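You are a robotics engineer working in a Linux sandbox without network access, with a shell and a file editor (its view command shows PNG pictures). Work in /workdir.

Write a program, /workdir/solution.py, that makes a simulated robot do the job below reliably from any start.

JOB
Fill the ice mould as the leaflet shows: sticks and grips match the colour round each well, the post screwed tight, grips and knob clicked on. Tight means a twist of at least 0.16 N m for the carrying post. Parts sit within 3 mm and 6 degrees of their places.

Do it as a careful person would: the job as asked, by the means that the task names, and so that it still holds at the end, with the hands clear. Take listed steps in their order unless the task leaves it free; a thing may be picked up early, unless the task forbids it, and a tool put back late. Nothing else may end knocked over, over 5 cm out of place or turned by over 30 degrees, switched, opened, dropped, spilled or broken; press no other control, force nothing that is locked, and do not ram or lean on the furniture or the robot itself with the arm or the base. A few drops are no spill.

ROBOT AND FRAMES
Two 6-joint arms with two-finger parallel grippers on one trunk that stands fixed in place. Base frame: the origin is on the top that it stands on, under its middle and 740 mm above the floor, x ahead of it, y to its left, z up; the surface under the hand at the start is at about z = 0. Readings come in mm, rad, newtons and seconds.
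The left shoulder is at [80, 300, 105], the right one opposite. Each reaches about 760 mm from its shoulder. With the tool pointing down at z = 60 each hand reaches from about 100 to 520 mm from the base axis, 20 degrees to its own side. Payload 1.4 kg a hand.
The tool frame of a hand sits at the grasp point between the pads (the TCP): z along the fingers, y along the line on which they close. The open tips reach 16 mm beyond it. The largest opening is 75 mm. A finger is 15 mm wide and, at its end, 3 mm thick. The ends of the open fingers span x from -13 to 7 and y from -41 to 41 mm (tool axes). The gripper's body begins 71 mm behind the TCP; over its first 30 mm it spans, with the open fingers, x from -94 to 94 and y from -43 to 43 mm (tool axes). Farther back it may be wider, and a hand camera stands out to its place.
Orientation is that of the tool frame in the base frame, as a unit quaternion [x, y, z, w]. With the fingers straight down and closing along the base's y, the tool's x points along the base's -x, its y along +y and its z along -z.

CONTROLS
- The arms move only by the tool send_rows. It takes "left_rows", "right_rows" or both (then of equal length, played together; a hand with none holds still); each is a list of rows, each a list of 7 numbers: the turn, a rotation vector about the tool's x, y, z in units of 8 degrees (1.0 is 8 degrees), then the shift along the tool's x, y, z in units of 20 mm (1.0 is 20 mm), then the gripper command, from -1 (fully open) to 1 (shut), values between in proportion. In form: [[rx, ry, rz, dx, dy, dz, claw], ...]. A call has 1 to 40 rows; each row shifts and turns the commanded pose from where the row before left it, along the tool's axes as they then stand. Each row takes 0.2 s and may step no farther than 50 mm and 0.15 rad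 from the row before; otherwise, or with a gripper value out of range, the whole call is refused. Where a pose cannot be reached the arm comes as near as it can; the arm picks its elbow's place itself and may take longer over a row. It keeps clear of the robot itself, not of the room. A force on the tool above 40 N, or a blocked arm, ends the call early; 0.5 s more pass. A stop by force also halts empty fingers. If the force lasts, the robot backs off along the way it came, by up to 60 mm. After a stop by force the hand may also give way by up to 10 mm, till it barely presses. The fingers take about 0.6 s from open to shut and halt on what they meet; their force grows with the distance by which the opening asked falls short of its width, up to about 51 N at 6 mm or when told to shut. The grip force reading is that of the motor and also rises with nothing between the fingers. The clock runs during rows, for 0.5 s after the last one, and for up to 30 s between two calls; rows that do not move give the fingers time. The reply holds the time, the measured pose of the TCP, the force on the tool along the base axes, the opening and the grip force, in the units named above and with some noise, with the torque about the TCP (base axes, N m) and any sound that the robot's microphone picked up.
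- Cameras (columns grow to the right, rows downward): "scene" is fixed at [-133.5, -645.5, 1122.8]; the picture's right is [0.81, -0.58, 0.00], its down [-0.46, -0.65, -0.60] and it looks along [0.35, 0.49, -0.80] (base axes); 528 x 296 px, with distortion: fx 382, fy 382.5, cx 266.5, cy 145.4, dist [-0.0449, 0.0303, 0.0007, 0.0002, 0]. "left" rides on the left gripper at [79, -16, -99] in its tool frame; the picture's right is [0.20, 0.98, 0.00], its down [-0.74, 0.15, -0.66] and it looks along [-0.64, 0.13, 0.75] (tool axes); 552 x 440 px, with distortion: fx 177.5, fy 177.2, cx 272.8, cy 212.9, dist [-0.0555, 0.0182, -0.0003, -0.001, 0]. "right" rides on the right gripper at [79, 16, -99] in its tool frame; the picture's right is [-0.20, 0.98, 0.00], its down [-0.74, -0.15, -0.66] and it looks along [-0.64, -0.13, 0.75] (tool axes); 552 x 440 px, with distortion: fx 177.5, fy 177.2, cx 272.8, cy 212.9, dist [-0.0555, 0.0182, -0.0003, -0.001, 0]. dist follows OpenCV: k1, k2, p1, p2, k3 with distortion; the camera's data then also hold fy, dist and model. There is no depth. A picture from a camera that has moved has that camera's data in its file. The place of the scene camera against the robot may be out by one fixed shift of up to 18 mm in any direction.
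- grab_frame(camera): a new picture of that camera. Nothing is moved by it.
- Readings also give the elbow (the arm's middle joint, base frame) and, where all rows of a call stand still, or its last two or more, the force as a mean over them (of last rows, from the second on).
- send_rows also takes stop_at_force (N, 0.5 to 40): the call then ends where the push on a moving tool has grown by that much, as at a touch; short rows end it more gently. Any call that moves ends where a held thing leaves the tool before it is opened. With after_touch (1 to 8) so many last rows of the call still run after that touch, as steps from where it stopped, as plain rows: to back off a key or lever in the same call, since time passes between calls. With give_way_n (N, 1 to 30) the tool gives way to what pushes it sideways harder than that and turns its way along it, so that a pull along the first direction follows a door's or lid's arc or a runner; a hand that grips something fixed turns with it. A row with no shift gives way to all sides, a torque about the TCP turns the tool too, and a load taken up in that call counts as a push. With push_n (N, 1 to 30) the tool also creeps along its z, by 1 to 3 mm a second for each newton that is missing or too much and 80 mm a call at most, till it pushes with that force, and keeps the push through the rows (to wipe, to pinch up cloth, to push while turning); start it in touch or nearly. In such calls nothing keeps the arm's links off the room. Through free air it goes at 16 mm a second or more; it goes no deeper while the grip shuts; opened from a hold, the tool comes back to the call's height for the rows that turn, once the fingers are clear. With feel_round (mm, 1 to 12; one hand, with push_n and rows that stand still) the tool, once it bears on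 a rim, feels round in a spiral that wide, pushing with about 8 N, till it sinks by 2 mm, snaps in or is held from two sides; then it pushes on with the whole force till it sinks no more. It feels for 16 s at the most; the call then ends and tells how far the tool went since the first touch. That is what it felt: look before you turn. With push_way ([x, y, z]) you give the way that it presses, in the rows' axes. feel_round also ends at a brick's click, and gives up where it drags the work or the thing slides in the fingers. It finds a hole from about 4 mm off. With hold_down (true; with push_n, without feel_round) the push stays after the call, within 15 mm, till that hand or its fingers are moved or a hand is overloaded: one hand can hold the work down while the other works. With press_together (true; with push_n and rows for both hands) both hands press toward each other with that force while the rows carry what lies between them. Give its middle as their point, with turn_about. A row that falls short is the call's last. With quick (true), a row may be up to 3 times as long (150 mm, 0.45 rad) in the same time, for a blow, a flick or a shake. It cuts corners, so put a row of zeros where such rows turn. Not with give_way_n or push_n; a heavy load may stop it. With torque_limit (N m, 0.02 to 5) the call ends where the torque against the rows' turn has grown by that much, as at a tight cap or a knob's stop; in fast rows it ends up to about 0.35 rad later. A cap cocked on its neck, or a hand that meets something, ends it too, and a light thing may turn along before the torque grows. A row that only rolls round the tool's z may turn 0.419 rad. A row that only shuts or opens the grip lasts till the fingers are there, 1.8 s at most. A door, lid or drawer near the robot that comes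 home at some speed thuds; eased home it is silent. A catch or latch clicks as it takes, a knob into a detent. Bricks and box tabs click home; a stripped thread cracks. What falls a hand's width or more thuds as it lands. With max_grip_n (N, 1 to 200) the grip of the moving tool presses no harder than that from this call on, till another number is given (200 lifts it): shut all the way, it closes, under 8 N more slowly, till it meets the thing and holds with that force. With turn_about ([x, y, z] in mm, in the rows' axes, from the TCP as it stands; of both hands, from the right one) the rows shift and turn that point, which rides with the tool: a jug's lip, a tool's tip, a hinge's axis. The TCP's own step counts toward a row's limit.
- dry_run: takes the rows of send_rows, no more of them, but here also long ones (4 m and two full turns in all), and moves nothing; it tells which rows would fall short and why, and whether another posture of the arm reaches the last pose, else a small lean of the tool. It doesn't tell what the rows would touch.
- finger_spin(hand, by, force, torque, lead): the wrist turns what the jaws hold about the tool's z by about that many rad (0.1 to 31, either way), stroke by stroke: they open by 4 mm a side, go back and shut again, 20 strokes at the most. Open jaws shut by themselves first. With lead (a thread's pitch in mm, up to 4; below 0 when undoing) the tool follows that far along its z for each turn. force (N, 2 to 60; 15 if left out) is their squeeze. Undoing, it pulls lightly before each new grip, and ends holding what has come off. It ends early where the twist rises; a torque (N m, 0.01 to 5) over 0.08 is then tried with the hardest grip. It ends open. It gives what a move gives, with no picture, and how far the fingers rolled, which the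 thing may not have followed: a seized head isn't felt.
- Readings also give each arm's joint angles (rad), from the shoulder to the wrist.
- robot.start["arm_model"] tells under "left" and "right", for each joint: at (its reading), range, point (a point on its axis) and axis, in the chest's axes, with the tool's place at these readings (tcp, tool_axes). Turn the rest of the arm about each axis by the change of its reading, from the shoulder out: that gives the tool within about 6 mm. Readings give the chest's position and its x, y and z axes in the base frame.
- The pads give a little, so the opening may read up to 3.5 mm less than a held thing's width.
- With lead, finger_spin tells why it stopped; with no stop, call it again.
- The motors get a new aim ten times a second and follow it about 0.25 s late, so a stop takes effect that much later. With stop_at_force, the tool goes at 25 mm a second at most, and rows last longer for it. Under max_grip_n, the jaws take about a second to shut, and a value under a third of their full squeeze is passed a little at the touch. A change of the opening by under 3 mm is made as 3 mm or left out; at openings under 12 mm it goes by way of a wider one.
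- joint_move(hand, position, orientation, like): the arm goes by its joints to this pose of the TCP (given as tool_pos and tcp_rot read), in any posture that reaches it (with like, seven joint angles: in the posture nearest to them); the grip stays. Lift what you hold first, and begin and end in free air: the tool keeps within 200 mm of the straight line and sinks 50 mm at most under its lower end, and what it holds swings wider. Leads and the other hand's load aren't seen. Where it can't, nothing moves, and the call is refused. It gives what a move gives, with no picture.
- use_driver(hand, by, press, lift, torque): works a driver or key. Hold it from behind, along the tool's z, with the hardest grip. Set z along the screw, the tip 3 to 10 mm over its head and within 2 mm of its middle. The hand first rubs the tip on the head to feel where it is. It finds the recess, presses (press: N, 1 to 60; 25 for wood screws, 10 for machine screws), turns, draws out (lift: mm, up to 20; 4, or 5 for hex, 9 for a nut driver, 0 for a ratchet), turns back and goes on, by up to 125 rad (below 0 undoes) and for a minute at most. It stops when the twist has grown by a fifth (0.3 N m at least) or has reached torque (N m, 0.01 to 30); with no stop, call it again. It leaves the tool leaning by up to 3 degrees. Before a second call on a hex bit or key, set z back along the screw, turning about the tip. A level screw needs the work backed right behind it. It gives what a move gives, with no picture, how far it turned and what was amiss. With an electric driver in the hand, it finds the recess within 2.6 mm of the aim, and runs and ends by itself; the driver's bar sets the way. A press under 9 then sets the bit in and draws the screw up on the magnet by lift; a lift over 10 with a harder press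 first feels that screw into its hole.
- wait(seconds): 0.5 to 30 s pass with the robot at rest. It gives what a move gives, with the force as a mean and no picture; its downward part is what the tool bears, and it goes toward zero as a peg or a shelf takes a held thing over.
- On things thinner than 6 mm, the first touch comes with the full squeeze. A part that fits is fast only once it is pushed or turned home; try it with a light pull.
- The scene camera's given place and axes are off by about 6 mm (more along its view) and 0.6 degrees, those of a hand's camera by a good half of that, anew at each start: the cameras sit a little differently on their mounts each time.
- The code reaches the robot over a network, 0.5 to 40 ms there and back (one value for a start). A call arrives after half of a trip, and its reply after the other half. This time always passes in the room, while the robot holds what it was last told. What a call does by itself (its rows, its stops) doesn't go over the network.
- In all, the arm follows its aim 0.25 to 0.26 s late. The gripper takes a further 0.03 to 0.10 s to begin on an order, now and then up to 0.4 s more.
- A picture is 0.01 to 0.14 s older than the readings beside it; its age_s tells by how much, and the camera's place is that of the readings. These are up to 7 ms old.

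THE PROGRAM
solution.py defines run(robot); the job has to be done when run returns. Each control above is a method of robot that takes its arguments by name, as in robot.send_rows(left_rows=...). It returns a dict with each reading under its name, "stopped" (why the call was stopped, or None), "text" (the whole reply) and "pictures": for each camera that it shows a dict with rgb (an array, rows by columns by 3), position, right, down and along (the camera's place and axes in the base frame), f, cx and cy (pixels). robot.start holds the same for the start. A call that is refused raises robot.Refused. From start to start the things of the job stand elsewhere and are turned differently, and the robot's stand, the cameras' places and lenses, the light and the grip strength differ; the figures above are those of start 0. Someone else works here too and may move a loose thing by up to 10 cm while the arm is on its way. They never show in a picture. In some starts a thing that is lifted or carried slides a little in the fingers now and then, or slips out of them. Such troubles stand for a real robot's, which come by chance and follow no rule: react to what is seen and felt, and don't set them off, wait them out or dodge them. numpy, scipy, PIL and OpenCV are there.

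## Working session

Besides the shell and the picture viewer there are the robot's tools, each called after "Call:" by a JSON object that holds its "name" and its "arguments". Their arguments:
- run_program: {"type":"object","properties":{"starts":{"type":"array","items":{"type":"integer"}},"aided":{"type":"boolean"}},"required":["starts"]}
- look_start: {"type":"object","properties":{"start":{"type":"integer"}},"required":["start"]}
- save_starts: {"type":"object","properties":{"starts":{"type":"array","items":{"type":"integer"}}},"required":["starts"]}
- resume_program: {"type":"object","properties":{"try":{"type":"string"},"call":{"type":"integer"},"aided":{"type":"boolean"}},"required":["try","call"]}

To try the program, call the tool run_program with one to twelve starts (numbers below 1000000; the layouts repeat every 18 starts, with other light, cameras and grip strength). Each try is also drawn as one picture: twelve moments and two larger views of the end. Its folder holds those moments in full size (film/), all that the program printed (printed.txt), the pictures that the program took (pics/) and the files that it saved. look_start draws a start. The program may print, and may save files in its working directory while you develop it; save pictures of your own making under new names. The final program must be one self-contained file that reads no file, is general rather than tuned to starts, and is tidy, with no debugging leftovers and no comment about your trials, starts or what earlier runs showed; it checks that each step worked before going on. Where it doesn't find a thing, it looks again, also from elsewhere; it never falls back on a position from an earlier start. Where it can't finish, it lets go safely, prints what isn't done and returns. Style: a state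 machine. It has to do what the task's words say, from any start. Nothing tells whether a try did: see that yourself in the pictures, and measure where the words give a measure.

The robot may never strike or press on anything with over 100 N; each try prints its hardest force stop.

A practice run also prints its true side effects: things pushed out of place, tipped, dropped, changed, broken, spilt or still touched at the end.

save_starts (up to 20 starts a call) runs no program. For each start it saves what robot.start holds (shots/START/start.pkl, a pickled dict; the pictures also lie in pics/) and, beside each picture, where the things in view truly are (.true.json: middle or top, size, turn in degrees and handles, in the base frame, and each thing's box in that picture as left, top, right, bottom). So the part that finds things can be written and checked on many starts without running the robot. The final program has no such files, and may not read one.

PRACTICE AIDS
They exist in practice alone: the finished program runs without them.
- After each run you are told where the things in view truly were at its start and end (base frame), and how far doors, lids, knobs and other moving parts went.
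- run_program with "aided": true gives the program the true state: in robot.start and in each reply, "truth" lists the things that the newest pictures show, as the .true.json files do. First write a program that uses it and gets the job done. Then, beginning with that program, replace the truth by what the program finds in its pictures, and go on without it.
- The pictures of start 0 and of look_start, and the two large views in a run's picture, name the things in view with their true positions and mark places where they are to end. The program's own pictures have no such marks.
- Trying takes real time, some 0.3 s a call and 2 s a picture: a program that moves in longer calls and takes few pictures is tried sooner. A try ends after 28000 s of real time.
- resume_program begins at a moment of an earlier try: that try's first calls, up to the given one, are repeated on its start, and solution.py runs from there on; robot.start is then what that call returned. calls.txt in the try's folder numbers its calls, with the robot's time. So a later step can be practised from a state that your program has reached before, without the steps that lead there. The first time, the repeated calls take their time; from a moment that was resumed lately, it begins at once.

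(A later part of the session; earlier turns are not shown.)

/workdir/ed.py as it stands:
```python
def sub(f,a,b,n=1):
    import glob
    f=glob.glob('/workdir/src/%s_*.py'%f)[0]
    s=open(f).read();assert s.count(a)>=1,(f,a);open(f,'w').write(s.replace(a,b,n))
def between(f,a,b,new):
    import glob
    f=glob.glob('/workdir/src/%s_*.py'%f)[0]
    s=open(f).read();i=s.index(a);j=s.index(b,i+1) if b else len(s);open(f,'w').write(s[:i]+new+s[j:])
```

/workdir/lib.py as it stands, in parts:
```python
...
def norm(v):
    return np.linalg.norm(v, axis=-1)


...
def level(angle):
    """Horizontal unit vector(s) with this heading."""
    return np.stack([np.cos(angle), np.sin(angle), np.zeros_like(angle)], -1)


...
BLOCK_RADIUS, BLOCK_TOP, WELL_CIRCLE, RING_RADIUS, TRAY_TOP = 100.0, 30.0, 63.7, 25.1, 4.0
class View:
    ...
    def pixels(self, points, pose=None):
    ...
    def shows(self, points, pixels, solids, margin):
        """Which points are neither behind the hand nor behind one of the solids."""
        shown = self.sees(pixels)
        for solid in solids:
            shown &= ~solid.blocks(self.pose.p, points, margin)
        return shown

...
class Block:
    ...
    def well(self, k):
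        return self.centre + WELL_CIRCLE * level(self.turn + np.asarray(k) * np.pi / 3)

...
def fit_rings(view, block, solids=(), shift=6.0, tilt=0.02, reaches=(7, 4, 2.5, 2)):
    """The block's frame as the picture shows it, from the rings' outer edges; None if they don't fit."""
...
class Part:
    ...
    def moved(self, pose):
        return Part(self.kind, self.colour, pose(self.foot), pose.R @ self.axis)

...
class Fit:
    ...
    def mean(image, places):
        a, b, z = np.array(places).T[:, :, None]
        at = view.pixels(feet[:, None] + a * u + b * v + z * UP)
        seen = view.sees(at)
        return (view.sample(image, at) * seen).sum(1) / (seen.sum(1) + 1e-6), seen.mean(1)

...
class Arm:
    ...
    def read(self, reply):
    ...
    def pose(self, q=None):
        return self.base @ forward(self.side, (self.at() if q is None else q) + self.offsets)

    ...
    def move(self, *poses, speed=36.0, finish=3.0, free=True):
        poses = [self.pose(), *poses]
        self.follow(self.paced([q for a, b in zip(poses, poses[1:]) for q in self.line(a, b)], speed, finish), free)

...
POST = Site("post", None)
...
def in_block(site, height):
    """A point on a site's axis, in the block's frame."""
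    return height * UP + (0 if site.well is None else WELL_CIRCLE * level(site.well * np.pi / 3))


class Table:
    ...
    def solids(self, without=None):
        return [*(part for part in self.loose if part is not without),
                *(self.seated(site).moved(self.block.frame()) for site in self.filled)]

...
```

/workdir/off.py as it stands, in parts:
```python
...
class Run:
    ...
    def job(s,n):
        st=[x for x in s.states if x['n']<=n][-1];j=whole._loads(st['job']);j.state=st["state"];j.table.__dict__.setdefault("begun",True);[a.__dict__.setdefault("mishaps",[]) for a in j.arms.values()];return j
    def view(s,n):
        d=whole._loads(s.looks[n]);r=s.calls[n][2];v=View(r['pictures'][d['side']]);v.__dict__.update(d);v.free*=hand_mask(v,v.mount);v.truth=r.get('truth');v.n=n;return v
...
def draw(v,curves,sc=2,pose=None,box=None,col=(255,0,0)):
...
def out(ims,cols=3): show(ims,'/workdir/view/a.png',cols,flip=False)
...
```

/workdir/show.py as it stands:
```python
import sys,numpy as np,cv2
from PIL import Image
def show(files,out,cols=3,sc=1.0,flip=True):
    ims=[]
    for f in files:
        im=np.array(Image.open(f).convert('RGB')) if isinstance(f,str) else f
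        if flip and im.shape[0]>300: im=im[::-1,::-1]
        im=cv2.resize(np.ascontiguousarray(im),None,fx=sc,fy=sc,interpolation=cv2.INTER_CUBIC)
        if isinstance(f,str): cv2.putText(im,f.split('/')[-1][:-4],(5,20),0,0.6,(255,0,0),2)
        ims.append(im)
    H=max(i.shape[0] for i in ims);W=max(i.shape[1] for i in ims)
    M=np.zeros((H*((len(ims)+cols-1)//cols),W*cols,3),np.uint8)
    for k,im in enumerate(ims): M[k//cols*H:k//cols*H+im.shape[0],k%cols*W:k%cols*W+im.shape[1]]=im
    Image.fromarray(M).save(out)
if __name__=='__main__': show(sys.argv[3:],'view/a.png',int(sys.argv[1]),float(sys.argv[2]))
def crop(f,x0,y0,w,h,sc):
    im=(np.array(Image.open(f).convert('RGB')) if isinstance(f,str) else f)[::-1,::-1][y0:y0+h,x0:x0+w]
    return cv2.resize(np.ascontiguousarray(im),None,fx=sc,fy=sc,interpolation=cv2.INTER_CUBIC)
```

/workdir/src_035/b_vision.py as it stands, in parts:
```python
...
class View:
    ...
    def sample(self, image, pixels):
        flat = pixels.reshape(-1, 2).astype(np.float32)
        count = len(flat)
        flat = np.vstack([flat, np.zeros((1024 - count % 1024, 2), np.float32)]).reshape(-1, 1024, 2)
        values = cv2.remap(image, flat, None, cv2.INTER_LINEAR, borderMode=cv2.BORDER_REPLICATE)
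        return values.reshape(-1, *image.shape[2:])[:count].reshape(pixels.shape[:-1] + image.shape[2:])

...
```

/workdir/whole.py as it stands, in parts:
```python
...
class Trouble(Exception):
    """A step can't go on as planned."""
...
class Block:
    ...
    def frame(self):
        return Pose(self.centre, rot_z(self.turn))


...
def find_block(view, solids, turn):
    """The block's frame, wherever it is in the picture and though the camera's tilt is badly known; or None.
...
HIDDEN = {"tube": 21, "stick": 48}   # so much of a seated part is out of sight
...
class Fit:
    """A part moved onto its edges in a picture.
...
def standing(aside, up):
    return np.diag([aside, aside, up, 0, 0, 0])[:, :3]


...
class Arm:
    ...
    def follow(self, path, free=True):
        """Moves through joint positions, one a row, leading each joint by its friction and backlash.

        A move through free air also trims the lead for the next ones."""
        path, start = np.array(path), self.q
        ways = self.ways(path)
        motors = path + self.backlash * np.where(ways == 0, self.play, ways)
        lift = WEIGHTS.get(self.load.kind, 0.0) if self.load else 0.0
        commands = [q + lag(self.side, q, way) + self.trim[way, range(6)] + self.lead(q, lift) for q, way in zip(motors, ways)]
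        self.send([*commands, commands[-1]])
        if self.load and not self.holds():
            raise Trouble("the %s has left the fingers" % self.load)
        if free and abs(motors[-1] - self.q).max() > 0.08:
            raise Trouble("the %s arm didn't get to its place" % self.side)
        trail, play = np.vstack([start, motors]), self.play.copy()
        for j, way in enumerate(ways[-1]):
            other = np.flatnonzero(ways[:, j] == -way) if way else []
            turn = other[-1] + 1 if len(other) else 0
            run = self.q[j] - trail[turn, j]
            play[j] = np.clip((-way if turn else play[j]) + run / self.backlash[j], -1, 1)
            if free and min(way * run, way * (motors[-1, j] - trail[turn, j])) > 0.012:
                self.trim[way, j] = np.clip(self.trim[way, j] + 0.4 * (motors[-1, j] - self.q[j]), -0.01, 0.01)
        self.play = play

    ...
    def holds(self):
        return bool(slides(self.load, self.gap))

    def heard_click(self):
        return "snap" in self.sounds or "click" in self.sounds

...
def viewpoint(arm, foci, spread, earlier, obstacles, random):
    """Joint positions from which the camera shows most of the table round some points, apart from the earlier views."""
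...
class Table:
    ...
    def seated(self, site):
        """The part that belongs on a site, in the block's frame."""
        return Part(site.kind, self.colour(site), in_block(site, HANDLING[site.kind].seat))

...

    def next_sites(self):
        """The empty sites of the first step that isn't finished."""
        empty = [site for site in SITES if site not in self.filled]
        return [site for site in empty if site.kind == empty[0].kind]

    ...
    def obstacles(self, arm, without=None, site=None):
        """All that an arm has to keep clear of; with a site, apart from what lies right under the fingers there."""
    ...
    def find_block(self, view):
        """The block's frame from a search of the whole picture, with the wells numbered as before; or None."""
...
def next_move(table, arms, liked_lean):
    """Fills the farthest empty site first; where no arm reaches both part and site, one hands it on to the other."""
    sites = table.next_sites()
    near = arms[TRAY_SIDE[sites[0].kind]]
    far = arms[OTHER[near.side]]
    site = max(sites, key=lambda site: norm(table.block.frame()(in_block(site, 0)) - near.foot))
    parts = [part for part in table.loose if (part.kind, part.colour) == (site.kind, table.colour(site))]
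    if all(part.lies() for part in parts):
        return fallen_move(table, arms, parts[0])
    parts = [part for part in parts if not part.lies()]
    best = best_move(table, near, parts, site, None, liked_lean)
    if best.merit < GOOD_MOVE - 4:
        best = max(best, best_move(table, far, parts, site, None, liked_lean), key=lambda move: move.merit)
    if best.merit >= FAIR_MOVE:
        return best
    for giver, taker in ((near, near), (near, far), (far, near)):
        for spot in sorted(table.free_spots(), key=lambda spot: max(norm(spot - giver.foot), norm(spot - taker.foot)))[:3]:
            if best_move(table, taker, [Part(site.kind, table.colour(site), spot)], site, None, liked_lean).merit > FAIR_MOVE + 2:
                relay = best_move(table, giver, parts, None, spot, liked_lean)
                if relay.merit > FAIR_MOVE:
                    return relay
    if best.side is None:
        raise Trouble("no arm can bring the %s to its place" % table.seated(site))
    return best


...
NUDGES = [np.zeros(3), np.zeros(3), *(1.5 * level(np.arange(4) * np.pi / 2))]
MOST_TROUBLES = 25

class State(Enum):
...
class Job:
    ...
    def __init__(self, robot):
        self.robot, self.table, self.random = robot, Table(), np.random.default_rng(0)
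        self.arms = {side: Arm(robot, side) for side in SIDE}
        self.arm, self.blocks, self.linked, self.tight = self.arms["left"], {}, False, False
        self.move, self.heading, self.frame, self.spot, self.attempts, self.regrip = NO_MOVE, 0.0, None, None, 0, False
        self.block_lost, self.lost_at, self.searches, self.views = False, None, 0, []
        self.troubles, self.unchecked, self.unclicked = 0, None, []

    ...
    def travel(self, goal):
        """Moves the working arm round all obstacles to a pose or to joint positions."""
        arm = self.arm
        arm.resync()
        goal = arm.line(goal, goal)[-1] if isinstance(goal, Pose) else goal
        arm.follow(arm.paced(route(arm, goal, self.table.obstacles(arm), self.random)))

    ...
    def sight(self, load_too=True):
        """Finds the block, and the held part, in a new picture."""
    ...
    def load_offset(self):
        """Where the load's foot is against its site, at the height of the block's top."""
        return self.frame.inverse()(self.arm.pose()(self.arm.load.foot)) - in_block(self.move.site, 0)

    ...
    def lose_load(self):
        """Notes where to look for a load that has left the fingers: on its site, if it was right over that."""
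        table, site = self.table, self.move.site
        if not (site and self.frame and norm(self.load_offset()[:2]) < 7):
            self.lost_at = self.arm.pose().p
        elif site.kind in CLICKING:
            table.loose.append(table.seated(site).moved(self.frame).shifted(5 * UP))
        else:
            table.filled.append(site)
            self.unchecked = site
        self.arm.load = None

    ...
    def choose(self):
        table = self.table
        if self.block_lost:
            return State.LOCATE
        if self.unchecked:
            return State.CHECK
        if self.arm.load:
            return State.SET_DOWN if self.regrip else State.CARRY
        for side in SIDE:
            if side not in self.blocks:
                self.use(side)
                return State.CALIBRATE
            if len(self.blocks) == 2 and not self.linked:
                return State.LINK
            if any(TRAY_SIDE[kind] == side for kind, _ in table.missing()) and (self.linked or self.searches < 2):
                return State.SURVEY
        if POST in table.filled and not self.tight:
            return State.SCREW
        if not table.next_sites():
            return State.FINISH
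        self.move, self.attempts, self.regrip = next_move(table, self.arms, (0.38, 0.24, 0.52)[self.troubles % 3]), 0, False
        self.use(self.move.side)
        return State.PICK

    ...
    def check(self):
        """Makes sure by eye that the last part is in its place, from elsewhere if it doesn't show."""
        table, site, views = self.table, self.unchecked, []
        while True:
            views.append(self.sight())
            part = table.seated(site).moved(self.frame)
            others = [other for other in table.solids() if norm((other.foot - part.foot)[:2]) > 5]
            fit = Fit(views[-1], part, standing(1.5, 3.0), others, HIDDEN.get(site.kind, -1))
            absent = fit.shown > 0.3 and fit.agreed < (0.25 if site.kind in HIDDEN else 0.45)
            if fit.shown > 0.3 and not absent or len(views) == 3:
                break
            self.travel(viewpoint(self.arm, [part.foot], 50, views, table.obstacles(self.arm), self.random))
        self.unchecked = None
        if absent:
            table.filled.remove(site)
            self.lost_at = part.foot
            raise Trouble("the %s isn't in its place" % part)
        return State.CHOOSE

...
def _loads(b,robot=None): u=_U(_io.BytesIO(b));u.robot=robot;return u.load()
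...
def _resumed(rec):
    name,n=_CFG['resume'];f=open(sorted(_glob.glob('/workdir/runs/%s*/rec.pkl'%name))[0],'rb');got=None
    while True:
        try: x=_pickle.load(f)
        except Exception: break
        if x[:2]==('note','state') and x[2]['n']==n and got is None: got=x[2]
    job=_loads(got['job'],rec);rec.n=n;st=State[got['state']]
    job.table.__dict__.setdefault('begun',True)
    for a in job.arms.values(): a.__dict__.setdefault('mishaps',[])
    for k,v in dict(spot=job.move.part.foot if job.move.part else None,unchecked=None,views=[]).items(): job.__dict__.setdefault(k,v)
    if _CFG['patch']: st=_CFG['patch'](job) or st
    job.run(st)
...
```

```bash
cd /workdir && cat > q1.py <<'E'
from off import *
for name,n in (('036_start104',604),('036_start102',480)):
    R=Run(name);j=R.job(n);print([ (s['n'],s['state']) for s in R.states if n-6<=s['n']<=n+3]);print(j.state,j.arm.load,j.move.site,j.load_offset(),j.arm.gap)
E
python3 q1.py; f(){ grep -v "^      [a-z]* *\(stick\|tube\|grip\|knob\) \[\|^      tube\|^      knob \[" runs/036_start$1/log.txt | sed 's/array//g; s/  */ /g; s/Site(kind=//; s/merit/m/; s/ rot .* gap/ gap/; s/dblock.*offset/offset/' | cut -c1-120 | grep -A$3 "$2" | head -$3; }; f 103 "TEST: drop .* tube" 30; f 105 "TEST: drop LOWER orange grip" 200 | grep -v "follow\|jaws" | head -50
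```

```text
[(601, 'LOWER'), (604, 'RECOVER'), (606, 'CHOOSE'), (606, 'SURVEY')]
RECOVER green grip Site(kind='grip', well=1) [15.61  3.99 37.01] 0.0
[(477, 'LOWER'), (480, 'RECOVER'), (482, 'CHOOSE'), (482, 'SURVEY')]
RECOVER orange grip Site(kind='grip', well=0) [ 7.16 17.95 36.85] 0.0
TEST: drop LOWER orange grip
LOWER: the orange grip has left the fingers
#507 t=780 RECOVER 
#511 t=783 PICK right orange grip at [ 255.09 -167.39 3.89] -> 'grip', well=0) m 16 lean 18
 fit[pick] orange grip shown 1.00 agreed 0.86 moved [ 0.18 -0.36 0.5 ]
 fit[pick] orange grip shown 0.82 agreed 0.85 moved [-0.07 -0.12 0.26]
 load moved along 0.3 across 0.1 y -0.2 pivot -0.0
 load [11.95 -0.42 52.33] [-0.3 0. -0.95]
#519 t=792 CARRY 
#521 t=796 ALIGN 
 #522 sight offset [-0.88 -1.34 62.06]
 #524 sight offset [-0. 1.05 52.66]
#524 t=798 LOWER 
 #526 sight offset [-0.41 0.93 52.47]
 ROCK grip
 #528 sight offset [ 0.2 2.02 52.23]
#529 t=806 ALIGN 
 #530 sight offset [ 0.49 2.59 54.44]
 #532 sight offset [ 1.43 2.5 53.8 ]
 #534 sight offset [ 0.71 1.03 53.38]
#534 t=809 LOWER 
 #536 sight offset [ 0.15 1.69 52.42]
 ROCK grip
 #538 sight offset [ 0.49 2.43 52.17]
#539 t=817 ALIGN 
 #540 sight offset [ 0.19 1.95 54.75]
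 #542 sight offset [ 0.96 2.96 52.78]
 #544 sight offset [ 2.68 2.34 53.67]
 #546 sight offset [ 2.32 2.22 53.78]
 #548 sight offset [ 0.57 2.72 53.63]
 #550 sight offset [ 1.38 1.56 53.89]
#550 t=825 LOWER 
 #552 sight offset [ 1. 2.13 52.68]
 ROCK grip
 #554 sight offset [ 1.5 2.51 52.14]
#555 t=833 ALIGN 
 #556 sight offset [ 1.88 3.29 55.85]
 #558 sight offset [ 1.73 2.94 53.58]
 #560 sight offset [ 1.39 2.26 53.79]
 #562 sight offset [ 1.47 1.35 54.05]
#562 t=838 LOWER 
 #564 sight offset [ 0.5 2.42 52.63]
 ROCK grip
 #566 sight offset [ 0.99 2.86 52.69]
#567 t=845 ALIGN 
 #568 sight offset [ 1.37 3.92 54.18]
 #570 sight offset [ 0.36 3.21 53.14]
 #572 sight offset [ 0.37 2.29 53.61]
 #574 sight offset [-0.14 2.73 53.53]
 #576 sight offset [ 0.19 2.94 53.22]
```

```bash
cd /workdir && grep -v "^      [a-z]* *\(stick\|tube\|grip\|knob\) \[\|^      tube\|^      knob \[\|  cal " runs/036_start103/log.txt | sed 's/array//g; s/  */ /g; s/Site(kind=//; s/merit/m/; s/ rot .* gap/ gap/' | cut -c1-140 | grep -n -B22 -A14 -m1 "block isn't where"; grep -c "block isn't" runs/036_start103/log.txt; grep TEST runs/036_start103/log.txt
```

```text
93- #189 sight dblock [-0.59 0.29 0.18] tilt [ 5. -4.] offset [ 0.2 -0.78 4.1 ]
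94-#189 t=311 LOWER 
95- #190 follow* err [-0.55 0.34 1.5 ] gap 32.5
96- #191 sight dblock [ 0.35 -0.27 0.03] tilt [ 4. -4.] offset [-0.54 0.82 -6.42]
97- #192 follow* err [-1.66 -0.03 1.66] gap 32.5
98-#192 t=315 RELEASE 
99- #193 jaws (48,) gap 48.4 moved [ 0.16 0.29 -1.53] F [-1.6 0.2 1.9] T [-0.16 0. 0.02]
100- #194 follow* err [-0.61 0.31 1. ] gap 48.4
101-#194 t=317 CHECK 
102- #195 sight dblock [-0.12 0.73 0.3 ] tilt [ 4. -5.] 
103- fit[check] tube shown 0.57 agreed 0.85 moved [-0.49 -0.21 -0.84]
104-#216 t=322 PICK left tube at [217.16 282.97 4.15] -> 'tube', well=4) m 12 lean 46
105- fit[pick] tube shown 1.00 agreed 0.96 moved [-0.46 0.62 1.57]
106- fit[pick] tube shown 1.00 agreed 0.59 moved [-0.63 -1.16 0.93]
107- #222 jaws (0,) gap 32.8 moved [-0.11 0.29 -0.5 ] F [1.5 0.5 3.3] T [ 0.01 0.17 -0.04]
108- #223 follow* err [-0.54 1.01 -0.32] gap 32.8
109- load moved along -0.2 across 0.6 y -0.0 pivot -0.0
110- load [24.61 0.08 34.06] [-0.72 -0. -0.7 ]
111-#224 t=333 CARRY 
112-#226 t=339 ALIGN 
113- load moved along 0.7 across -2.2 y -0.2 pivot 3.7
114- #227 sight dblock [-0.21 -0.06 0.28] tilt [ 1. -1.] offset [-2.24 1.58 20.39]
115:ALIGN: the block isn't where it was
116-#229 t=341 RECOVER 
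117- #230 follow* err [-0.38 0.01 0.42] gap 32.8
118- #231 follow* err [-0.66 0.42 0.29] gap 32.8
119-#232 t=344 LOCATE 
120- #234 follow err [-0.26 -0.7 -5.25] gap 32.8
121-#235 t=349 CARRY 
122-#237 t=354 ALIGN 
123- #238 sight dblock [ 1.14 -0.39 0.32] tilt [ 3. -0.] offset [-1.63 0.44 19.07]
124-ALIGN: the block isn't where it was
125-#240 t=356 RECOVER 
126- #241 follow* err [-0.4 -0.5 1.31] gap 32.8
127- #242 follow* err [-0.24 -0.54 0.26] gap 32.8
128-#243 t=359 LOCATE 
129-#246 t=364 CARRY 
14
TEST: drop CARRY post
```

```bash
cd /workdir && cat src/b_vision.py | sed -n 60,171p
```

```text
        offsets = np.arange(-reach - 1, reach + 1.01, 0.25)
        values = self.sample(image, at[:, None] + offsets[:, None] * normals[:, None])
        return offsets[4:-4], values[:, :-8] - values[:, 8:]

    def saturation(self):
        return 1 - (self.rgb.min(2) + 12) / (self.rgb.max(2) + 12)


def peaks(offsets, strength, preference=1.0):
    """Place (finer than a pixel) and height of the best peak in each row."""
    best = (strength * preference).argmax(1)
    rows = np.arange(len(best))
    for _ in range(4):
        near = np.clip(best[:, None] + [0, -1, 1], 0, len(offsets) - 1)
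        best = near[rows, strength[rows[:, None], near].argmax(1)]
    height = strength[rows, best]
    window = np.pad(strength, ((0, 0), (5, 5)))[rows[:, None], best[:, None] + np.arange(11)]
    weight = np.maximum(window - 0.6 * height[:, None], 0)
    place = offsets[best] + 0.25 * (weight @ np.arange(-5, 6)) / (weight.sum(1) + 1e-9)
    return place, np.where((best > 0) & (best < len(offsets) - 1), height, 0.0)


def robust_step(slopes, errors, weights, prior_root, prior_errors, scale):
    """One outlier-proof least-squares step with a Gaussian prior; also gives the information matrix."""
    step = np.zeros(slopes.shape[1])
    for _ in range(6):
        w = weights / (1 + ((errors - slopes @ step) / scale) ** 2) ** 2
        information = slopes.T @ (slopes * w[:, None]) + prior_root.T @ prior_root
        step = np.linalg.solve(information, slopes.T @ (w * errors) + prior_root.T @ prior_root @ prior_errors)
    return step, information


class Block:
    def __init__(self, x, y, turn):
        self.centre, self.turn = np.array([x, y, BLOCK_TOP]), turn

    @staticmethod
    def at(frame):
        return Block(*frame.p[:2], np.arctan2(frame.R[1, 0], frame.R[0, 0]))

    def well(self, k):
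        return self.centre + WELL_CIRCLE * level(self.turn + np.asarray(k) * np.pi / 3)

    def frame(self):
        return Pose(self.centre, rot_z(self.turn))


def search_block(view, pose):
    """How well six coloured rings stand out at their best place in the picture, and that place."""
    cell, origin = 2.0, np.array([60.0, -380.0])
    x, y = np.meshgrid(origin[0] + cell * np.arange(260), origin[1] + cell * np.arange(360), indexing="ij")
    at = view.pixels(np.stack([x, y, np.full_like(x, BLOCK_TOP)], -1), pose)
    seen = view.sees(at)
    coloured = np.clip((view.sample(view.saturation(), at) - 0.22) / 0.13, 0, 1)
    radius = cell * np.hypot(*np.mgrid[-18:19, -18:19])

    def share(image, inner, outer):
        kernel = ((radius > inner) & (radius < outer)).astype(np.float32)
        return cv2.filter2D(image.astype(np.float32), -1, kernel / kernel.sum())

    ring = share(coloured * seen, 18.5, 25) - share(np.where(seen, coloured, 1), 27, 34)
    ring = cv2.blur(cv2.dilate(np.maximum(ring, 0), np.ones((3, 3))), (3, 3))
    padded, best = np.pad(ring, 40), (-1.0, None)
    for turn in np.radians(np.arange(0, 60, 2.0)):
        shifts = np.round(Block(0, 0, turn).well(np.arange(6))[:, :2] / cell).astype(int) + 40
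        score = sum(padded[i:i + 260, j:j + 360] for i, j in shifts) / 6
        if score.max() > best[0]:
            best = (score.max(), Block(*(origin + cell * np.array(np.unravel_index(score.argmax(), score.shape))), turn))
    return best


def fit_rings(view, block, solids=(), shift=6.0, tilt=0.02, reaches=(7, 4, 2.5, 2)):
    """The block's frame as the picture shows it, from the rings' outer edges; None if they don't fit."""
    outward = np.tile(level(np.arange(60) * np.pi / 30), (6, 1))
    points = np.repeat(block.well(np.arange(6)), 60, 0) + RING_RADIUS * outward
    tangents = np.cross(UP, outward)
    chroma = view.rgb.max(2) - view.rgb.min(2)
    prior = np.diag([1 / shift, 1 / shift, 1 / shift, 1 / tilt, 1 / tilt, 1 / max(tilt, shift / 150), 1 / 0.15])
    total, pose = np.zeros(7), view.pose
    for reach in reaches:
        at, normals = view.across(points, tangents, outward, pose)
        open_ = view.shows(points, at, solids, 2.0)
        if open_.sum() < 30:
            return None
        at, normals, used = at[open_], normals[open_], points[open_]
        errors, height = peaks(*view.profiles(chroma, at, normals, reach))
        errors -= total[6]
        found = height > 10
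        moves = [pose.shifted(0.01 * e) for e in np.eye(3)] + [pose.turned(1e-4 * e, block.centre) for e in np.eye(3)]
        slopes = np.stack([((view.pixels(used, moved) - at) * normals).sum(1) / size
                           for moved, size in zip(moves, [0.01] * 3 + [1e-4] * 3)] + [np.ones(len(at))], 1)
        step, _ = robust_step(slopes, errors, found / 0.3 ** 2, prior, -total, max(reach / 2.5, 0.7))
        total += step
        pose = view.pose.turned(total[3:6], block.centre).shifted(total[:3])
    agree = found & (abs(errors - slopes @ step) < 0.6)
    if agree.sum() < 30 or agree.mean() < 0.55:
        return None
    return view.pose @ pose.inverse() @ block.frame()


def find_block(view, solids, turn):
    """The block's frame, wherever it is in the picture and though the camera's tilt is badly known; or None.

    Of the six like frames it is that nearest to the given turn; the solids stand in it."""
    across, given = np.cross(UP, unit(view.pose.R[:, 2] * [1, 1, 0])), view.pose
    poses = [given.turned(tilt * across, given.p).shifted(-160 * tilt * UP) for tilt in (0, 0.05, -0.05, 0.1, -0.1)]
    (_, block), view.pose = max(((search_block(view, pose), pose) for pose in poses), key=lambda found: found[0][0])
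    block.turn = turn + wrap(block.turn - turn, np.pi / 3)
    frame = fit_rings(view, block, [part.moved(block.frame()) for part in solids], 15, 0.06, (10, 7, 4, 2.5, 2, 2))
    frame, view.pose = frame and given @ view.pose.inverse() @ frame, given
    return frame
```

```bash
cd /workdir && cat > q1.py <<'E'
from off import *
R=Run('036_start103');ims=[]
for n in (227,229,240):
    j=R.job(n);v=R.view(n);t=j.table;so=t.solids()+[v.load.moved(v.tool)]
    outward = np.tile(level(np.arange(60) * np.pi / 30), (6, 1));pts=np.repeat(t.block.well(np.arange(6)), 60, 0) + RING_RADIUS * outward
    at=v.pixels(pts);sh=v.shows(pts,at,so,2.0);print(n,sh.sum(),fit_rings(v,t.block,so,3.0,0.008) is not None,j.move.site,j.heading,v.pose.p)
    ims.append(draw(v,[pts[sh]],sc=2,box=(*v.pixels(t.block.centre),300,240)))
out(ims)
E
python3 q1.py; grep "ALIGN\|LOWER\|PICK" runs/036_start103/log.txt | tail -32 | cut -c1-60 | tr '\n' ';'
```

```text
227 274 True Site(kind='tube', well=4) 0.18936529477981445 [ 238.64 -171.32   98.89]
229 262 False Site(kind='tube', well=4) 0.18936529477981445 [ 239.7  -172.63   74.58]
240 260 False Site(kind='tube', well=4) -0.041499776005455846 [ 232.16 -140.99   74.96]
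#186 t=310 ALIGN ;#189 t=311 LOWER ;#216 t=322 PICK left tube at [217.16 282.97   4.15] -> Site(;#226 t=339 ALIGN ;ALIGN: the block isn't where it was;#237 t=354 ALIGN ;ALIGN: the block isn't where it was;#248 t=370 ALIGN ;ALIGN: the block isn't where it was;#259 t=386 ALIGN ;ALIGN: the block isn't where it was;#270 t=399 ALIGN ;ALIGN: the block isn't where it was;#281 t=414 ALIGN ;ALIGN: the block isn't where it was;#292 t=430 ALIGN ;ALIGN: the block isn't where it was;#303 t=446 ALIGN ;#308 t=450 LOWER ;LOWER: the block isn't where it was;#318 t=465 ALIGN ;ALIGN: the block isn't where it was;#329 t=479 ALIGN ;ALIGN: the block isn't where it was;#340 t=496 ALIGN ;ALIGN: the block isn't where it was;#353 t=512 ALIGN ;ALIGN: the block isn't where it was;#366 t=526 ALIGN ;ALIGN: the block isn't where it was;#377 t=544 ALIGN ;ALIGN: the block isn't where it was;
```

View /workdir/view/a.png

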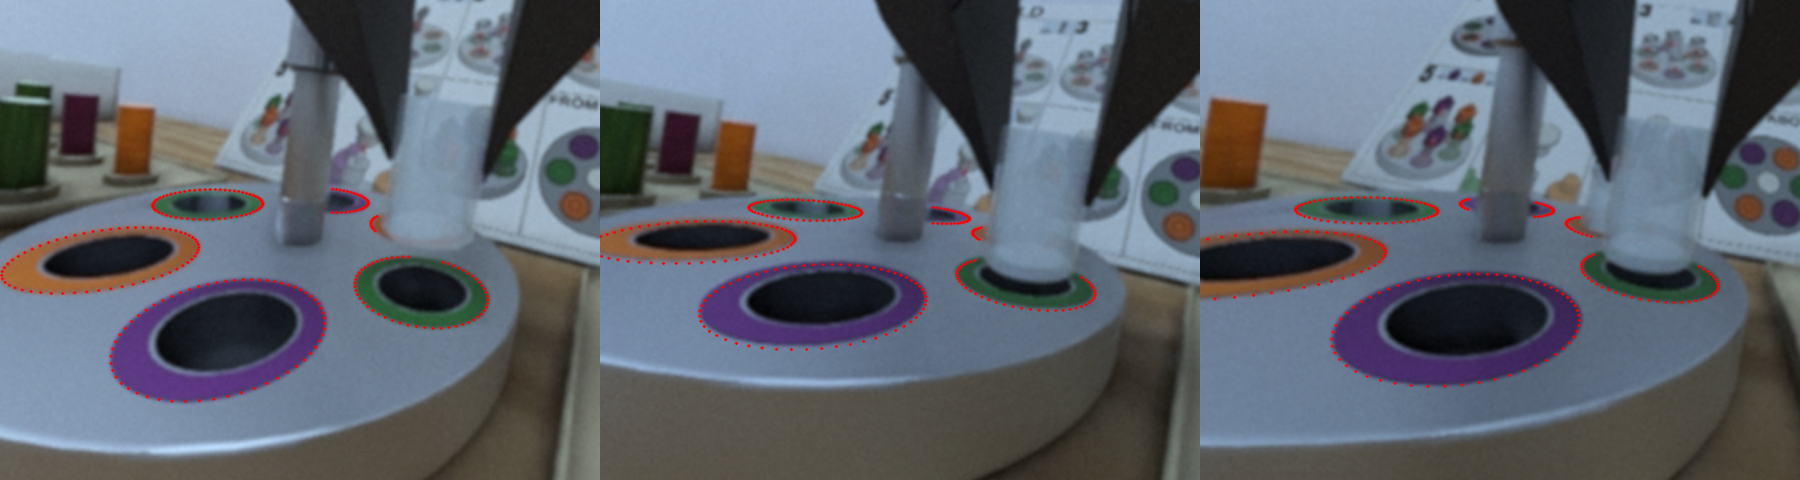

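```bash
cd /workdir && cat > q1.py <<'E'
from off import *
import inspect
src=open('src/b_vision.py').read();src=src[src.index('def fit_rings'):src.index('def find_block')]
src=src.replace("    if agree.sum() < 30 or","    global DBG;DBG=(used,at,normals,found,errors-slopes@step,agree,total)\n    if agree.sum() < 30 or")
exec(src)
R=Run('036_start103')
for n in (227,229,240,251):
    j=R.job(n);v=R.view(n);t=j.table;so=t.solids()+[v.load.moved(v.tool)]
    f=fit_rings(v,t.block,so,3.0,0.008);used,at,normals,found,res,agree,total=DBG
    w=t.block.well(np.arange(6));k=norm(used[:,None]-w).argmin(1);inner=used+0.28*(w[k]-used)
    band=((at-v.pixels(inner))*normals).sum(1)
    print(n,f is not None,agree.mean().round(2),total.round(3))
    for lo,hi in ((0,2),(2,3),(3,4),(4,6),(6,10),(10,99)):
        m=(band>=lo)&(band<hi)
        if m.any(): print('   band',lo,hi,m.sum(),'found %.2f agree %.2f res %.2f sd %.2f'%(found[m].mean(),agree[m].mean(),np.median(res[m]),res[m].std()))
E
python3 q1.py; sed -n 1,58p src/b_vision.py
```

```text
227 True 0.73 [ 0.21  0.06 -0.27 -0.   -0.   -0.   -0.82]
   band 0 2 18 found 0.06 agree 0.00 res 2.60 sd 0.91
   band 2 3 35 found 0.26 agree 0.17 res 0.24 sd 1.04
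   band 3 4 29 found 0.79 agree 0.79 res 0.21 sd 0.72
   band 4 6 62 found 0.82 agree 0.79 res -0.11 sd 0.30
   band 6 10 83 found 0.98 agree 0.90 res -0.12 sd 0.28
   band 10 99 47 found 1.00 agree 1.00 res 0.03 sd 0.15
229 False 0.49 [-0.62 -1.24 -0.8  -0.    0.   -0.   -0.8 ]
   band 0 2 36 found 0.22 agree 0.22 res 0.33 sd 1.74
   band 2 3 43 found 0.58 agree 0.33 res 0.27 sd 1.21
   band 3 4 37 found 0.73 agree 0.70 res -0.08 sd 0.76
   band 4 6 53 found 0.43 agree 0.38 res -0.12 sd 0.76
   band 6 10 65 found 0.62 agree 0.55 res -0.26 sd 0.54
   band 10 99 28 found 0.86 agree 0.86 res -0.09 sd 0.30
240 False 0.52 [-0.15  0.08 -0.75 -0.    0.   -0.   -0.81]
   band 0 2 25 found 0.28 agree 0.28 res 0.05 sd 0.79
   band 2 3 30 found 0.40 agree 0.27 res 2.44 sd 1.45
   band 3 4 26 found 0.62 agree 0.54 res -0.11 sd 1.21
   band 4 6 71 found 0.58 agree 0.58 res -0.01 sd 0.85
   band 6 10 62 found 0.44 agree 0.37 res -0.43 sd 0.33
   band 10 99 46 found 0.93 agree 0.91 res -0.03 sd 0.27
251 False 0.51 [ 0.23 -0.7  -0.72 -0.    0.   -0.   -0.83]
   band 0 2 36 found 0.11 agree 0.11 res 2.38 sd 1.74
   band 2 3 40 found 0.65 agree 0.40 res 0.26 sd 1.20
   band 3 4 34 found 0.76 agree 0.76 res 0.13 sd 0.96
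   band 4 6 63 found 0.41 agree 0.40 res -0.18 sd 0.69
   band 6 10 63 found 0.67 agree 0.60 res -0.19 sd 0.53
   band 10 99 28 found 0.89 agree 0.89 res -0.09 sd 0.30

# ---------------------------------------------------------------- pictures

BLOCK_RADIUS, BLOCK_TOP, WELL_CIRCLE, RING_RADIUS, TRAY_TOP = 100.0, 30.0, 63.7, 25.1, 4.0


class View:
    """A picture, its lens, and the best known pose of its camera."""

    def __init__(self, picture):
        rgb = picture["rgb"].astype(np.float32)
        cast = rgb[385:435, 235:285].mean((0, 1)) * [0.975, 1.0, 1.01]   # the gripper's grey body
        self.rgb = (rgb * cast.mean() / cast).astype(np.float32)
        self.focal = np.array([picture["f"], picture.get("fy", picture["f"])])
        self.centre = np.array([picture["cx"], picture["cy"]])
        self.dist = np.array(picture.get("dist", np.zeros(5)), float)
        u, _, v = np.linalg.svd(np.array([picture["right"], picture["down"], picture["along"]], float).T)
        self.pose = Pose(picture["position"], u @ v)
        self.free = np.ones(self.rgb.shape[:2], np.float32)
        self.free[:4] = self.free[-4:] = self.free[:, :4] = self.free[:, -4:] = 0

    def pixels(self, points, pose=None):
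        pose = pose or self.pose
        local = (np.asarray(points, float) - pose.p) @ pose.R
        depth = np.maximum(local[..., 2], 1e-3)
        x, y = np.clip(local[..., 0] / depth, -9, 9), np.clip(local[..., 1] / depth, -9, 9)
        k1, k2, p1, p2, k3 = self.dist
        r2 = np.minimum(x * x + y * y, 5.0)
        gain = 1 + r2 * (k1 + r2 * (k2 + r2 * k3))
        return np.stack([x * gain + 2 * p1 * x * y + p2 * (r2 + 2 * x * x),
                         y * gain + p1 * (r2 + 2 * y * y) + 2 * p2 * x * y], -1) * self.focal + self.centre

    def sample(self, image, pixels):
        flat = pixels.reshape(-1, 2).astype(np.float32)
        count = len(flat)
        flat = np.vstack([flat, np.zeros((1024 - count % 1024, 2), np.float32)]).reshape(-1, 1024, 2)
        values = cv2.remap(image, flat, None, cv2.INTER_LINEAR, borderMode=cv2.BORDER_REPLICATE)
        return values.reshape(-1, *image.shape[2:])[:count].reshape(pixels.shape[:-1] + image.shape[2:])

    def sees(self, pixels):
        return self.sample(self.free, pixels) > 0.99

    def shows(self, points, pixels, solids, margin):
        """Which points are neither behind the hand nor behind one of the solids."""
        shown = self.sees(pixels)
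        for solid in solids:
            shown &= ~solid.blocks(self.pose.p, points, margin)
        return shown

    def across(self, points, tangents, outward, pose=None):
        """Pixels of points on a curve, and the curve's outward normals in the picture."""
        at = self.pixels(points, pose)
        along = self.pixels(points + 0.1 * tangents, pose) - at
        normals = unit(np.stack([along[..., 1], -along[..., 0]], -1))
        sign = ((self.pixels(points + 0.1 * outward, pose) - at) * normals).sum(-1)
        return at, normals * np.where(sign < 0, -1.0, 1.0)[..., None]

    def profiles(self, image, at, normals, reach):
```

```bash
cd /workdir && cat > q_ring.py <<'E'
from off import *
src=open('src/b_vision.py').read();src=src[src.index('def fit_rings'):src.index('def find_block')]
src=src.replace("    if agree.sum() < 30 or agree.mean() < 0.55:\n        return None\n","    global DBG;DBG=(agree.sum(),agree.mean(),total[6],np.sqrt(np.mean((errors-slopes@step)[agree]**2)))\n")
exec(src.replace('def fit_rings','def fa'))
new=src.replace("    chroma = view.rgb.max(2) - view.rgb.min(2)\n","""    beside = view.pixels(points + 4 * outward)
    bare = view.sample(view.rgb, beside)[view.shows(points + 4 * outward, beside, solids, 2.0)]
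    cast = np.median(bare / (bare.mean(1, keepdims=True) + 1), 0) if len(bare) else np.ones(3)
    rgb = view.rgb / cast.astype(np.float32)
    chroma = rgb.max(2) - rgb.min(2)
""")
exec(new.replace('def fit_rings','def fb'))
rows=[]
for name in sys.argv[1:]:
    R=Run(name)
    for n in R.looks:
        st=[x for x in R.states if x['n']<n][-1]
        if st['state'] not in('ALIGN','LOWER','CHECK') or n%2: continue
        j=whole._loads(st['job']);v=R.view(n);t=j.table;so=t.solids()+([v.load.moved(v.tool)] if v.load else [])
        a=fa(v,t.block,so,3.0,0.008);da=DBG;b=fb(v,t.block,so,3.0,0.008);db=DBG
        if a is None or b is None: print(name,n,'few');continue
        s=j.move.site or POST;p=in_block(s,0)
        rows.append([*da,*db,*(b(p)-a(p)),v.pose.p[2]])
x=np.array(rows);print(len(x))
for k,l in enumerate('sumA meanA swellA rmsA sumB meanB swellB rmsB dx dy dz camz'.split()): print(l,np.percentile(x[:,k],[0,1,5,50,95,99,100]))
E
(OMP_NUM_THREADS=1 python3 q_ring.py 036_start103 024_start11{2,4,5,6,7,8,9}  > /tmp/a1 2>&1 & OMP_NUM_THREADS=1 python3 q_ring.py 023_start10{0,1,2,3,4,5,6,7,8,9} > /tmp/a2 2>&1; wait); cat /tmp/a1 /tmp/a2
```

```text
419
sumA [ 77.    83.18  93.8  155.   244.9  315.1  323.  ]
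meanA [0.43 0.53 0.83 1.   1.   1.   1.  ]
swellA [-0.93 -0.88 -0.7  -0.03  0.18  0.22  0.26]
rmsA [0.08 0.08 0.1  0.14 0.24 0.27 0.28]
sumB [ 77.    82.18  93.9  158.   274.4  315.1  323.  ]
meanB [0.88 0.89 0.94 1.   1.   1.   1.  ]
swellB [-0.18 -0.11 -0.07  0.06  0.25  0.32  0.36]
rmsB [0.09 0.1  0.1  0.14 0.25 0.27 0.29]
dx [-0.36 -0.23 -0.1   0.01  0.08  0.11  0.22]
dy [-0.38 -0.23 -0.1  -0.01  0.06  0.11  0.45]
dz [-0.36 -0.22 -0.13  0.02  0.15  0.22  0.29]
camz [ 68.94  74.79  98.79 187.32 234.11 266.05 279.2 ]
495
sumA [ 67.    87.    95.   153.   235.3  314.24 323.  ]
meanA [0.82 0.84 0.89 1.   1.   1.   1.  ]
swellA [-0.51 -0.43 -0.36 -0.06  0.17  0.24  0.28]
rmsA [0.08 0.08 0.1  0.15 0.22 0.25 0.28]
sumB [ 68.    87.94  95.7  156.   247.9  314.24 323.  ]
meanB [0.82 0.87 0.93 1.   1.   1.   1.  ]
swellB [-0.23 -0.2  -0.13  0.05  0.25  0.32  0.4 ]
rmsB [0.07 0.09 0.1  0.15 0.22 0.24 0.27]
dx [-0.14 -0.08 -0.05  0.02  0.1   0.19  0.32]
dy [-0.22 -0.11 -0.07 -0.    0.06  0.13  0.37]
dz [-0.32 -0.23 -0.13  0.    0.19  0.32  0.41]
camz [ 77.24 115.42 128.03 188.76 239.23 267.49 277.63]
```

```bash
cd /workdir && cat > e3.py <<'E'
from ed import *
sub('b','''    chroma = view.rgb.max(2) - view.rgb.min(2)
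''','''    chroma = chroma_against(view, points + 4 * outward, solids)
''')
sub('b','''def fit_rings(''','''def chroma_against(view, grey, solids):
    """How colourful each pixel is, compared with the surface at some grey points."""
    at = view.pixels(grey)
    samples = np.vstack([view.sample(view.rgb, at)[view.shows(grey, at, solids, 2.0)] + 1, np.ones(3)])
    rgb = view.rgb / np.median(samples / samples.mean(1, keepdims=True), 0).astype(np.float32)
    return rgb.max(2) - rgb.min(2)


def fit_rings(''')
sub('e','''        path, start = np.array(path), self.q
''','''        self.feel_load()
        path, start = np.array(path), self.q
''')
sub('e','''        if self.load and not self.holds():
            raise Trouble("the %s has left the fingers" % self.load)
''','''        self.feel_load()
''')
sub('e','''    def heard_click(self):''','''    def feel_load(self):
        if self.load and not self.holds():
            raise Trouble("the %s has left the fingers" % self.load)

    def heard_click(self):''')
sub('g','''    def next_sites(self):''','''    def perched(self, site):
        """The loose parts that stand right on a site."""
        return [part for part in self.loose if norm((part.foot - self.block.frame()(in_block(site, 0)))[:2]) < 10]

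    def next_sites(self):''')
sub('g','''    site = max(sites, key=lambda site: norm(table.block.frame()(in_block(site, 0)) - near.foot))
    parts = [part''','''    site = max(sites, key=lambda site: (len(table.perched(site)), norm(table.block.frame()(in_block(site, 0)) - near.foot)))
    parts = table.perched(site) or [part''')
sub('t','norm(self.load_offset()[:2]) < 7):\n            self.lost_at','norm(self.load_offset()[:2]) < 15):\n            self.lost_at')
between('t','''        table, site, views = self.table, self.unchecked, []''','''            table.filled.remove(site)''','''        table, site, views, scores = self.table, self.unchecked, [], []
        while True:
            views.append(self.sight())
            part = table.seated(site).moved(self.frame)
            others = [other for other in table.solids() if norm((other.foot - part.foot)[:2]) > 5]
            fit = Fit(views[-1], part, standing(1.5, 3.0), others, HIDDEN.get(site.kind, -1))
            scores += [fit.agreed] if fit.shown > 0.3 else []
            if max(scores, default=0) > 0.55 or len(views) == 3:
                break
            self.travel(viewpoint(self.arm, [part.foot], 50, views, table.obstacles(self.arm), self.random))
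        self.unchecked = None
        if scores and np.mean(scores) < 0.42:
''')
sub('t','''            return State.SET_DOWN if self.regrip else State.CARRY''','''            return State.SET_DOWN if self.regrip or self.troubles > self.patience else State.CARRY''')
sub('t','''        self.move, self.attempts, self.regrip = next_move(table, self.arms, (0.38, 0.24, 0.52)[self.troubles % 3]), 0, False
''','''        self.move = next_move(table, self.arms, LIKED_LEANS[self.troubles % len(LIKED_LEANS)])
        self.attempts, self.regrip, self.patience = 0, False, self.troubles + 3
''')
sub('t','''MOST_TROUBLES = 25''','''LIKED_LEANS = (0.38, 0.24, 0.52)   # another one after each trouble
MOST_TROUBLES = 25''')
sub('t','''        self.troubles, self.unchecked, self.unclicked = 0, None, []''','''        self.troubles, self.patience, self.unchecked, self.unclicked = 0, 0, None, []''')
sub('z','unchecked=None,views=[])','unchecked=None,views=[],patience=job.troubles+3)')
E
python3 e3.py; ./mk.sh dev ''; sed -n '/def check/,/def set_down/p' src/t_task.py; cat > q_fb.py <<'E'
from off import *
import whole
good=whole.chroma_against
def old(view,g,s): return view.rgb.max(2)-view.rgb.min(2)
r=Counter();D=[]
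for name in sys.argv[1:]:
    R=Run(name)
    for n in R.looks:
        st=[x for x in R.states if x['n']<n][-1]
        if st['state'] not in('CALIBRATE','LOCATE') or n%3: continue
        v=R.view(n);o=[]
        for f in (old,good):
            whole.chroma_against=f;o.append(find_block(v,[],0.))
        r[tuple(x is not None for x in o)]+=1
        if o[0] and o[1]: D.append(norm(o[0].p-o[1].p))
print(r,np.percentile(D,[50,90,100]))
E
(OMP_NUM_THREADS=1 python3 q_fb.py 036_start103 024_start11{2,4,5,6,7,8,9}  > /tmp/a1 2>&1 & OMP_NUM_THREADS=1 python3 q_fb.py 023_start10{0,1,2,3,4,5,6,7,8,9} > /tmp/a2 2>&1; wait); cat /tmp/a1 /tmp/a2; cat mock.py | head -70
```

```text
    def check(self):
        """Makes sure by eye that the last part is in its place, from elsewhere if it doesn't show."""
        table, site, views, scores = self.table, self.unchecked, [], []
        while True:
            views.append(self.sight())
            part = table.seated(site).moved(self.frame)
            others = [other for other in table.solids() if norm((other.foot - part.foot)[:2]) > 5]
            fit = Fit(views[-1], part, standing(1.5, 3.0), others, HIDDEN.get(site.kind, -1))
            scores += [fit.agreed] if fit.shown > 0.3 else []
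            if max(scores, default=0) > 0.55 or len(views) == 3:
                break
            self.travel(viewpoint(self.arm, [part.foot], 50, views, table.obstacles(self.arm), self.random))
        self.unchecked = None
        if scores and np.mean(scores) < 0.42:
            table.filled.remove(site)
            self.lost_at = part.foot
            raise Trouble("the %s isn't in its place" % part)
        return State.CHOOSE

    def set_down(self):
Counter({(True, True): 5}) [0.05 0.14 0.16]
Traceback (most recent call last):
  File "/workdir/q_fb.py", line 16, in <module>
    print(r,np.percentile(D,[50,90,100]))
            ~~~~~~~~~~~~~^^^^^^^^^^^^^^^
IndexError: index -1 is out of bounds for axis 0 with size 0
"""kinematic mock: true layout, no vision"""
import sys,json,glob,pickle,time,numpy as np
src=open('/workdir/lib.py').read()+open('/workdir/src/t_task.py').read()
S={'__name__':'sol'};exec(compile(src,'solution.py','exec'),S);globals().update({k:v for k,v in S.items() if not k.startswith('__')})
np.set_printoptions(precision=2,suppress=True,linewidth=200)
def layout(s,shift=(0,0)):
    T={}
    for f in glob.glob(f'/workdir/shots/{s}/pics/*.true.json'):
        for t in json.load(open(f))['things']: T[(t['name'],tuple(t['centre']))]=t
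    T=list(T.values());b=[t for t in T if 'block' in t['name']][0];B=Block(b['centre'][0]+shift[0],b['centre'][1]+shift[1],np.radians(b['yaw']+120))
    P=[]
    for t in T:
        n=t['name'].split()
        if n[1] in('stick','post','knob'): P.append(Part(n[1],{'cucumber':'green','carrot':'orange','beetroot':'purple'}.get(n[0]),[*t['centre'][:2],4]))
    st=[t for t in T if 'stick' in t['name']][0];R=rot_z(np.radians(st['yaw']+90))
    P+=[Part('tube',None,p.foot+R@[-135,0,0]) for p in P if p.kind=='stick']
    po=[t for t in T if 'post' in t['name']][0];R=rot_z(np.radians(po['yaw']+90));kn=[p for p in P if p.kind=='knob'][0];d=unit(np.array([*po['centre'][:2],4])-kn.foot);e=np.cross(d,UP)
    g=[t for t in T if t['name']=='green grip'][0];g=np.array([*g['centre'][:2],4.])
    for (i,j),c in zip([(0,0),(0,1),(0,-1),(-1,0),(-1,1),(-1,-1)],['green','orange','purple','green','purple','orange']): P.append(Part('grip',c,g+60*i*e+75*j*d))
    return B,P
def body_room(h,p):
    o=[]
    for c,r in (((91,-19*SIDE[h],-82),72),((-1,41,-10),73),((-1,-41,-10),73),((0,59,-55),70),((0,-59,-55),70)):
        for y in (300,-300):
            Q=p(np.array(c,float))-[65,y,0];o.append(np.hypot(norm(Q[:2]),max(Q[2]-99,0))-r)
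    return min(o)
class Robot:
    class Refused(Exception): pass
    def __init__(s,n):
        s.start=pickle.load(open(f'/workdir/shots/{n}/start.pkl','rb'));s.t=0;s.calls=0;s.pics=0
        s.q={h:np.delete(np.array(s.start[h+'_joint angles']),2) for h in SIDE};s.cmd={};s.gap={h:75. for h in SIDE};s.tz=0;s.width=0;s.trace=[]
    def reply(s):
        r=dict(stopped=None,text='')
        for h in SIDE: r.update({h+'_joint angles':np.insert(s.q[h],2,0),h+'_tool_pos':forward(h,s.q[h]).p,h+'_finger_gap':s.gap[h],h+'_contact_force':[0,0,0],h+'_torque':[0,0,s.tz]})
        return r
    def send_rows(s,left_rows=None,right_rows=None,**kw):
        h='left' if left_rows else 'right';rows=left_rows or right_rows;assert len(rows)<=40
        for r in rows:
            assert norm(np.array(r[3:6]))*20<=50 and np.radians(8)*norm(np.array(r[:3]))<=.15,r
            s.cmd[h]=s.cmd[h]@Pose(np.array(r[3:6])*20,rot(np.radians(8)*np.array(r[:3])));c=inverse(h,s.cmd[h])
            if body_room(h,s.cmd[h])<0: print('   BODY',h,s.cmd[h].p,round(body_room(h,s.cmd[h])))
            s.q[h]=np.clip(s.q[h],c-lag(h,c,1),c-lag(h,c,-1));s.gap[h]=(1-r[6])*37.5 or s.width
        s.t+=.2*len(rows)+.5+(.5 if kw else 0);s.calls+=1
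        return s.reply()
    def dry_run(s,**kw):
        h='left' if 'left_rows' in kw else 'right';p=s.cmd[h];s.dry=getattr(s,'dry',0)+1
        bad=[]
        for k,r in enumerate(kw[h+'_rows']):
            p=p@Pose(np.array(r[3:6])*20,rot(np.radians(8)*np.array(r[:3])))
            if body_room(h,p)<0: bad.append(str(k+1))
        return dict(text='would fall short: row '+', '.join(bad) if bad else '')
    def joint_move(s,hand,position,orientation,like): s.t+=.7;s.cmd[hand]=Pose(position,Rotation.from_quat(orientation).as_matrix());return s.reply()
    def grab_frame(s,camera): s.pics+=1;return dict(pictures=s.start['pictures'])
def play(n,shift=(0,0),verbose=False):
    B,P=layout(n,shift);R=Robot(n);job=Job(R);log=[];cpu={}
    for h,a in job.arms.items(): R.cmd[h]=a.command
    vis=[];MARG=Counter()
    def rt(arm,goal,ob,rnd):
        t=time.process_time();r=_route(arm,goal,ob,rnd);t=time.process_time()-t
        if t>.7: MARG['%s%s'%(state.name,job.move.site and job.move.site.kind)]+=round(t,1)
        return r
    S['route']=rt
    def rings(view,block,solids=(),*a):
        o=np.tile(level(np.arange(60)*np.pi/30),(6,1));pts=np.repeat(block.well(np.arange(6)),60,0)+RING_RADIUS*o
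        if job.move.site and job.arm.load: vis.append((int(view.shows(pts,view.pixels(pts),solids,2.).sum()),job.move.site))
        return B.frame()
    S['fit_rings']=rings;S['find_block']=lambda *a:B.frame();S['fit_fingers']=lambda *a:None
    S['ring_colours']=lambda *a:np.tile(np.eye(3),(2,1));S["fit_load"]=lambda v,t,l,*a,**k:l
    class F:
        def __init__(s,v,p,*a,**k): s.part,s.shown,s.agreed=Part(p.kind,p.colour,p.foot,p.axis),1,1
```

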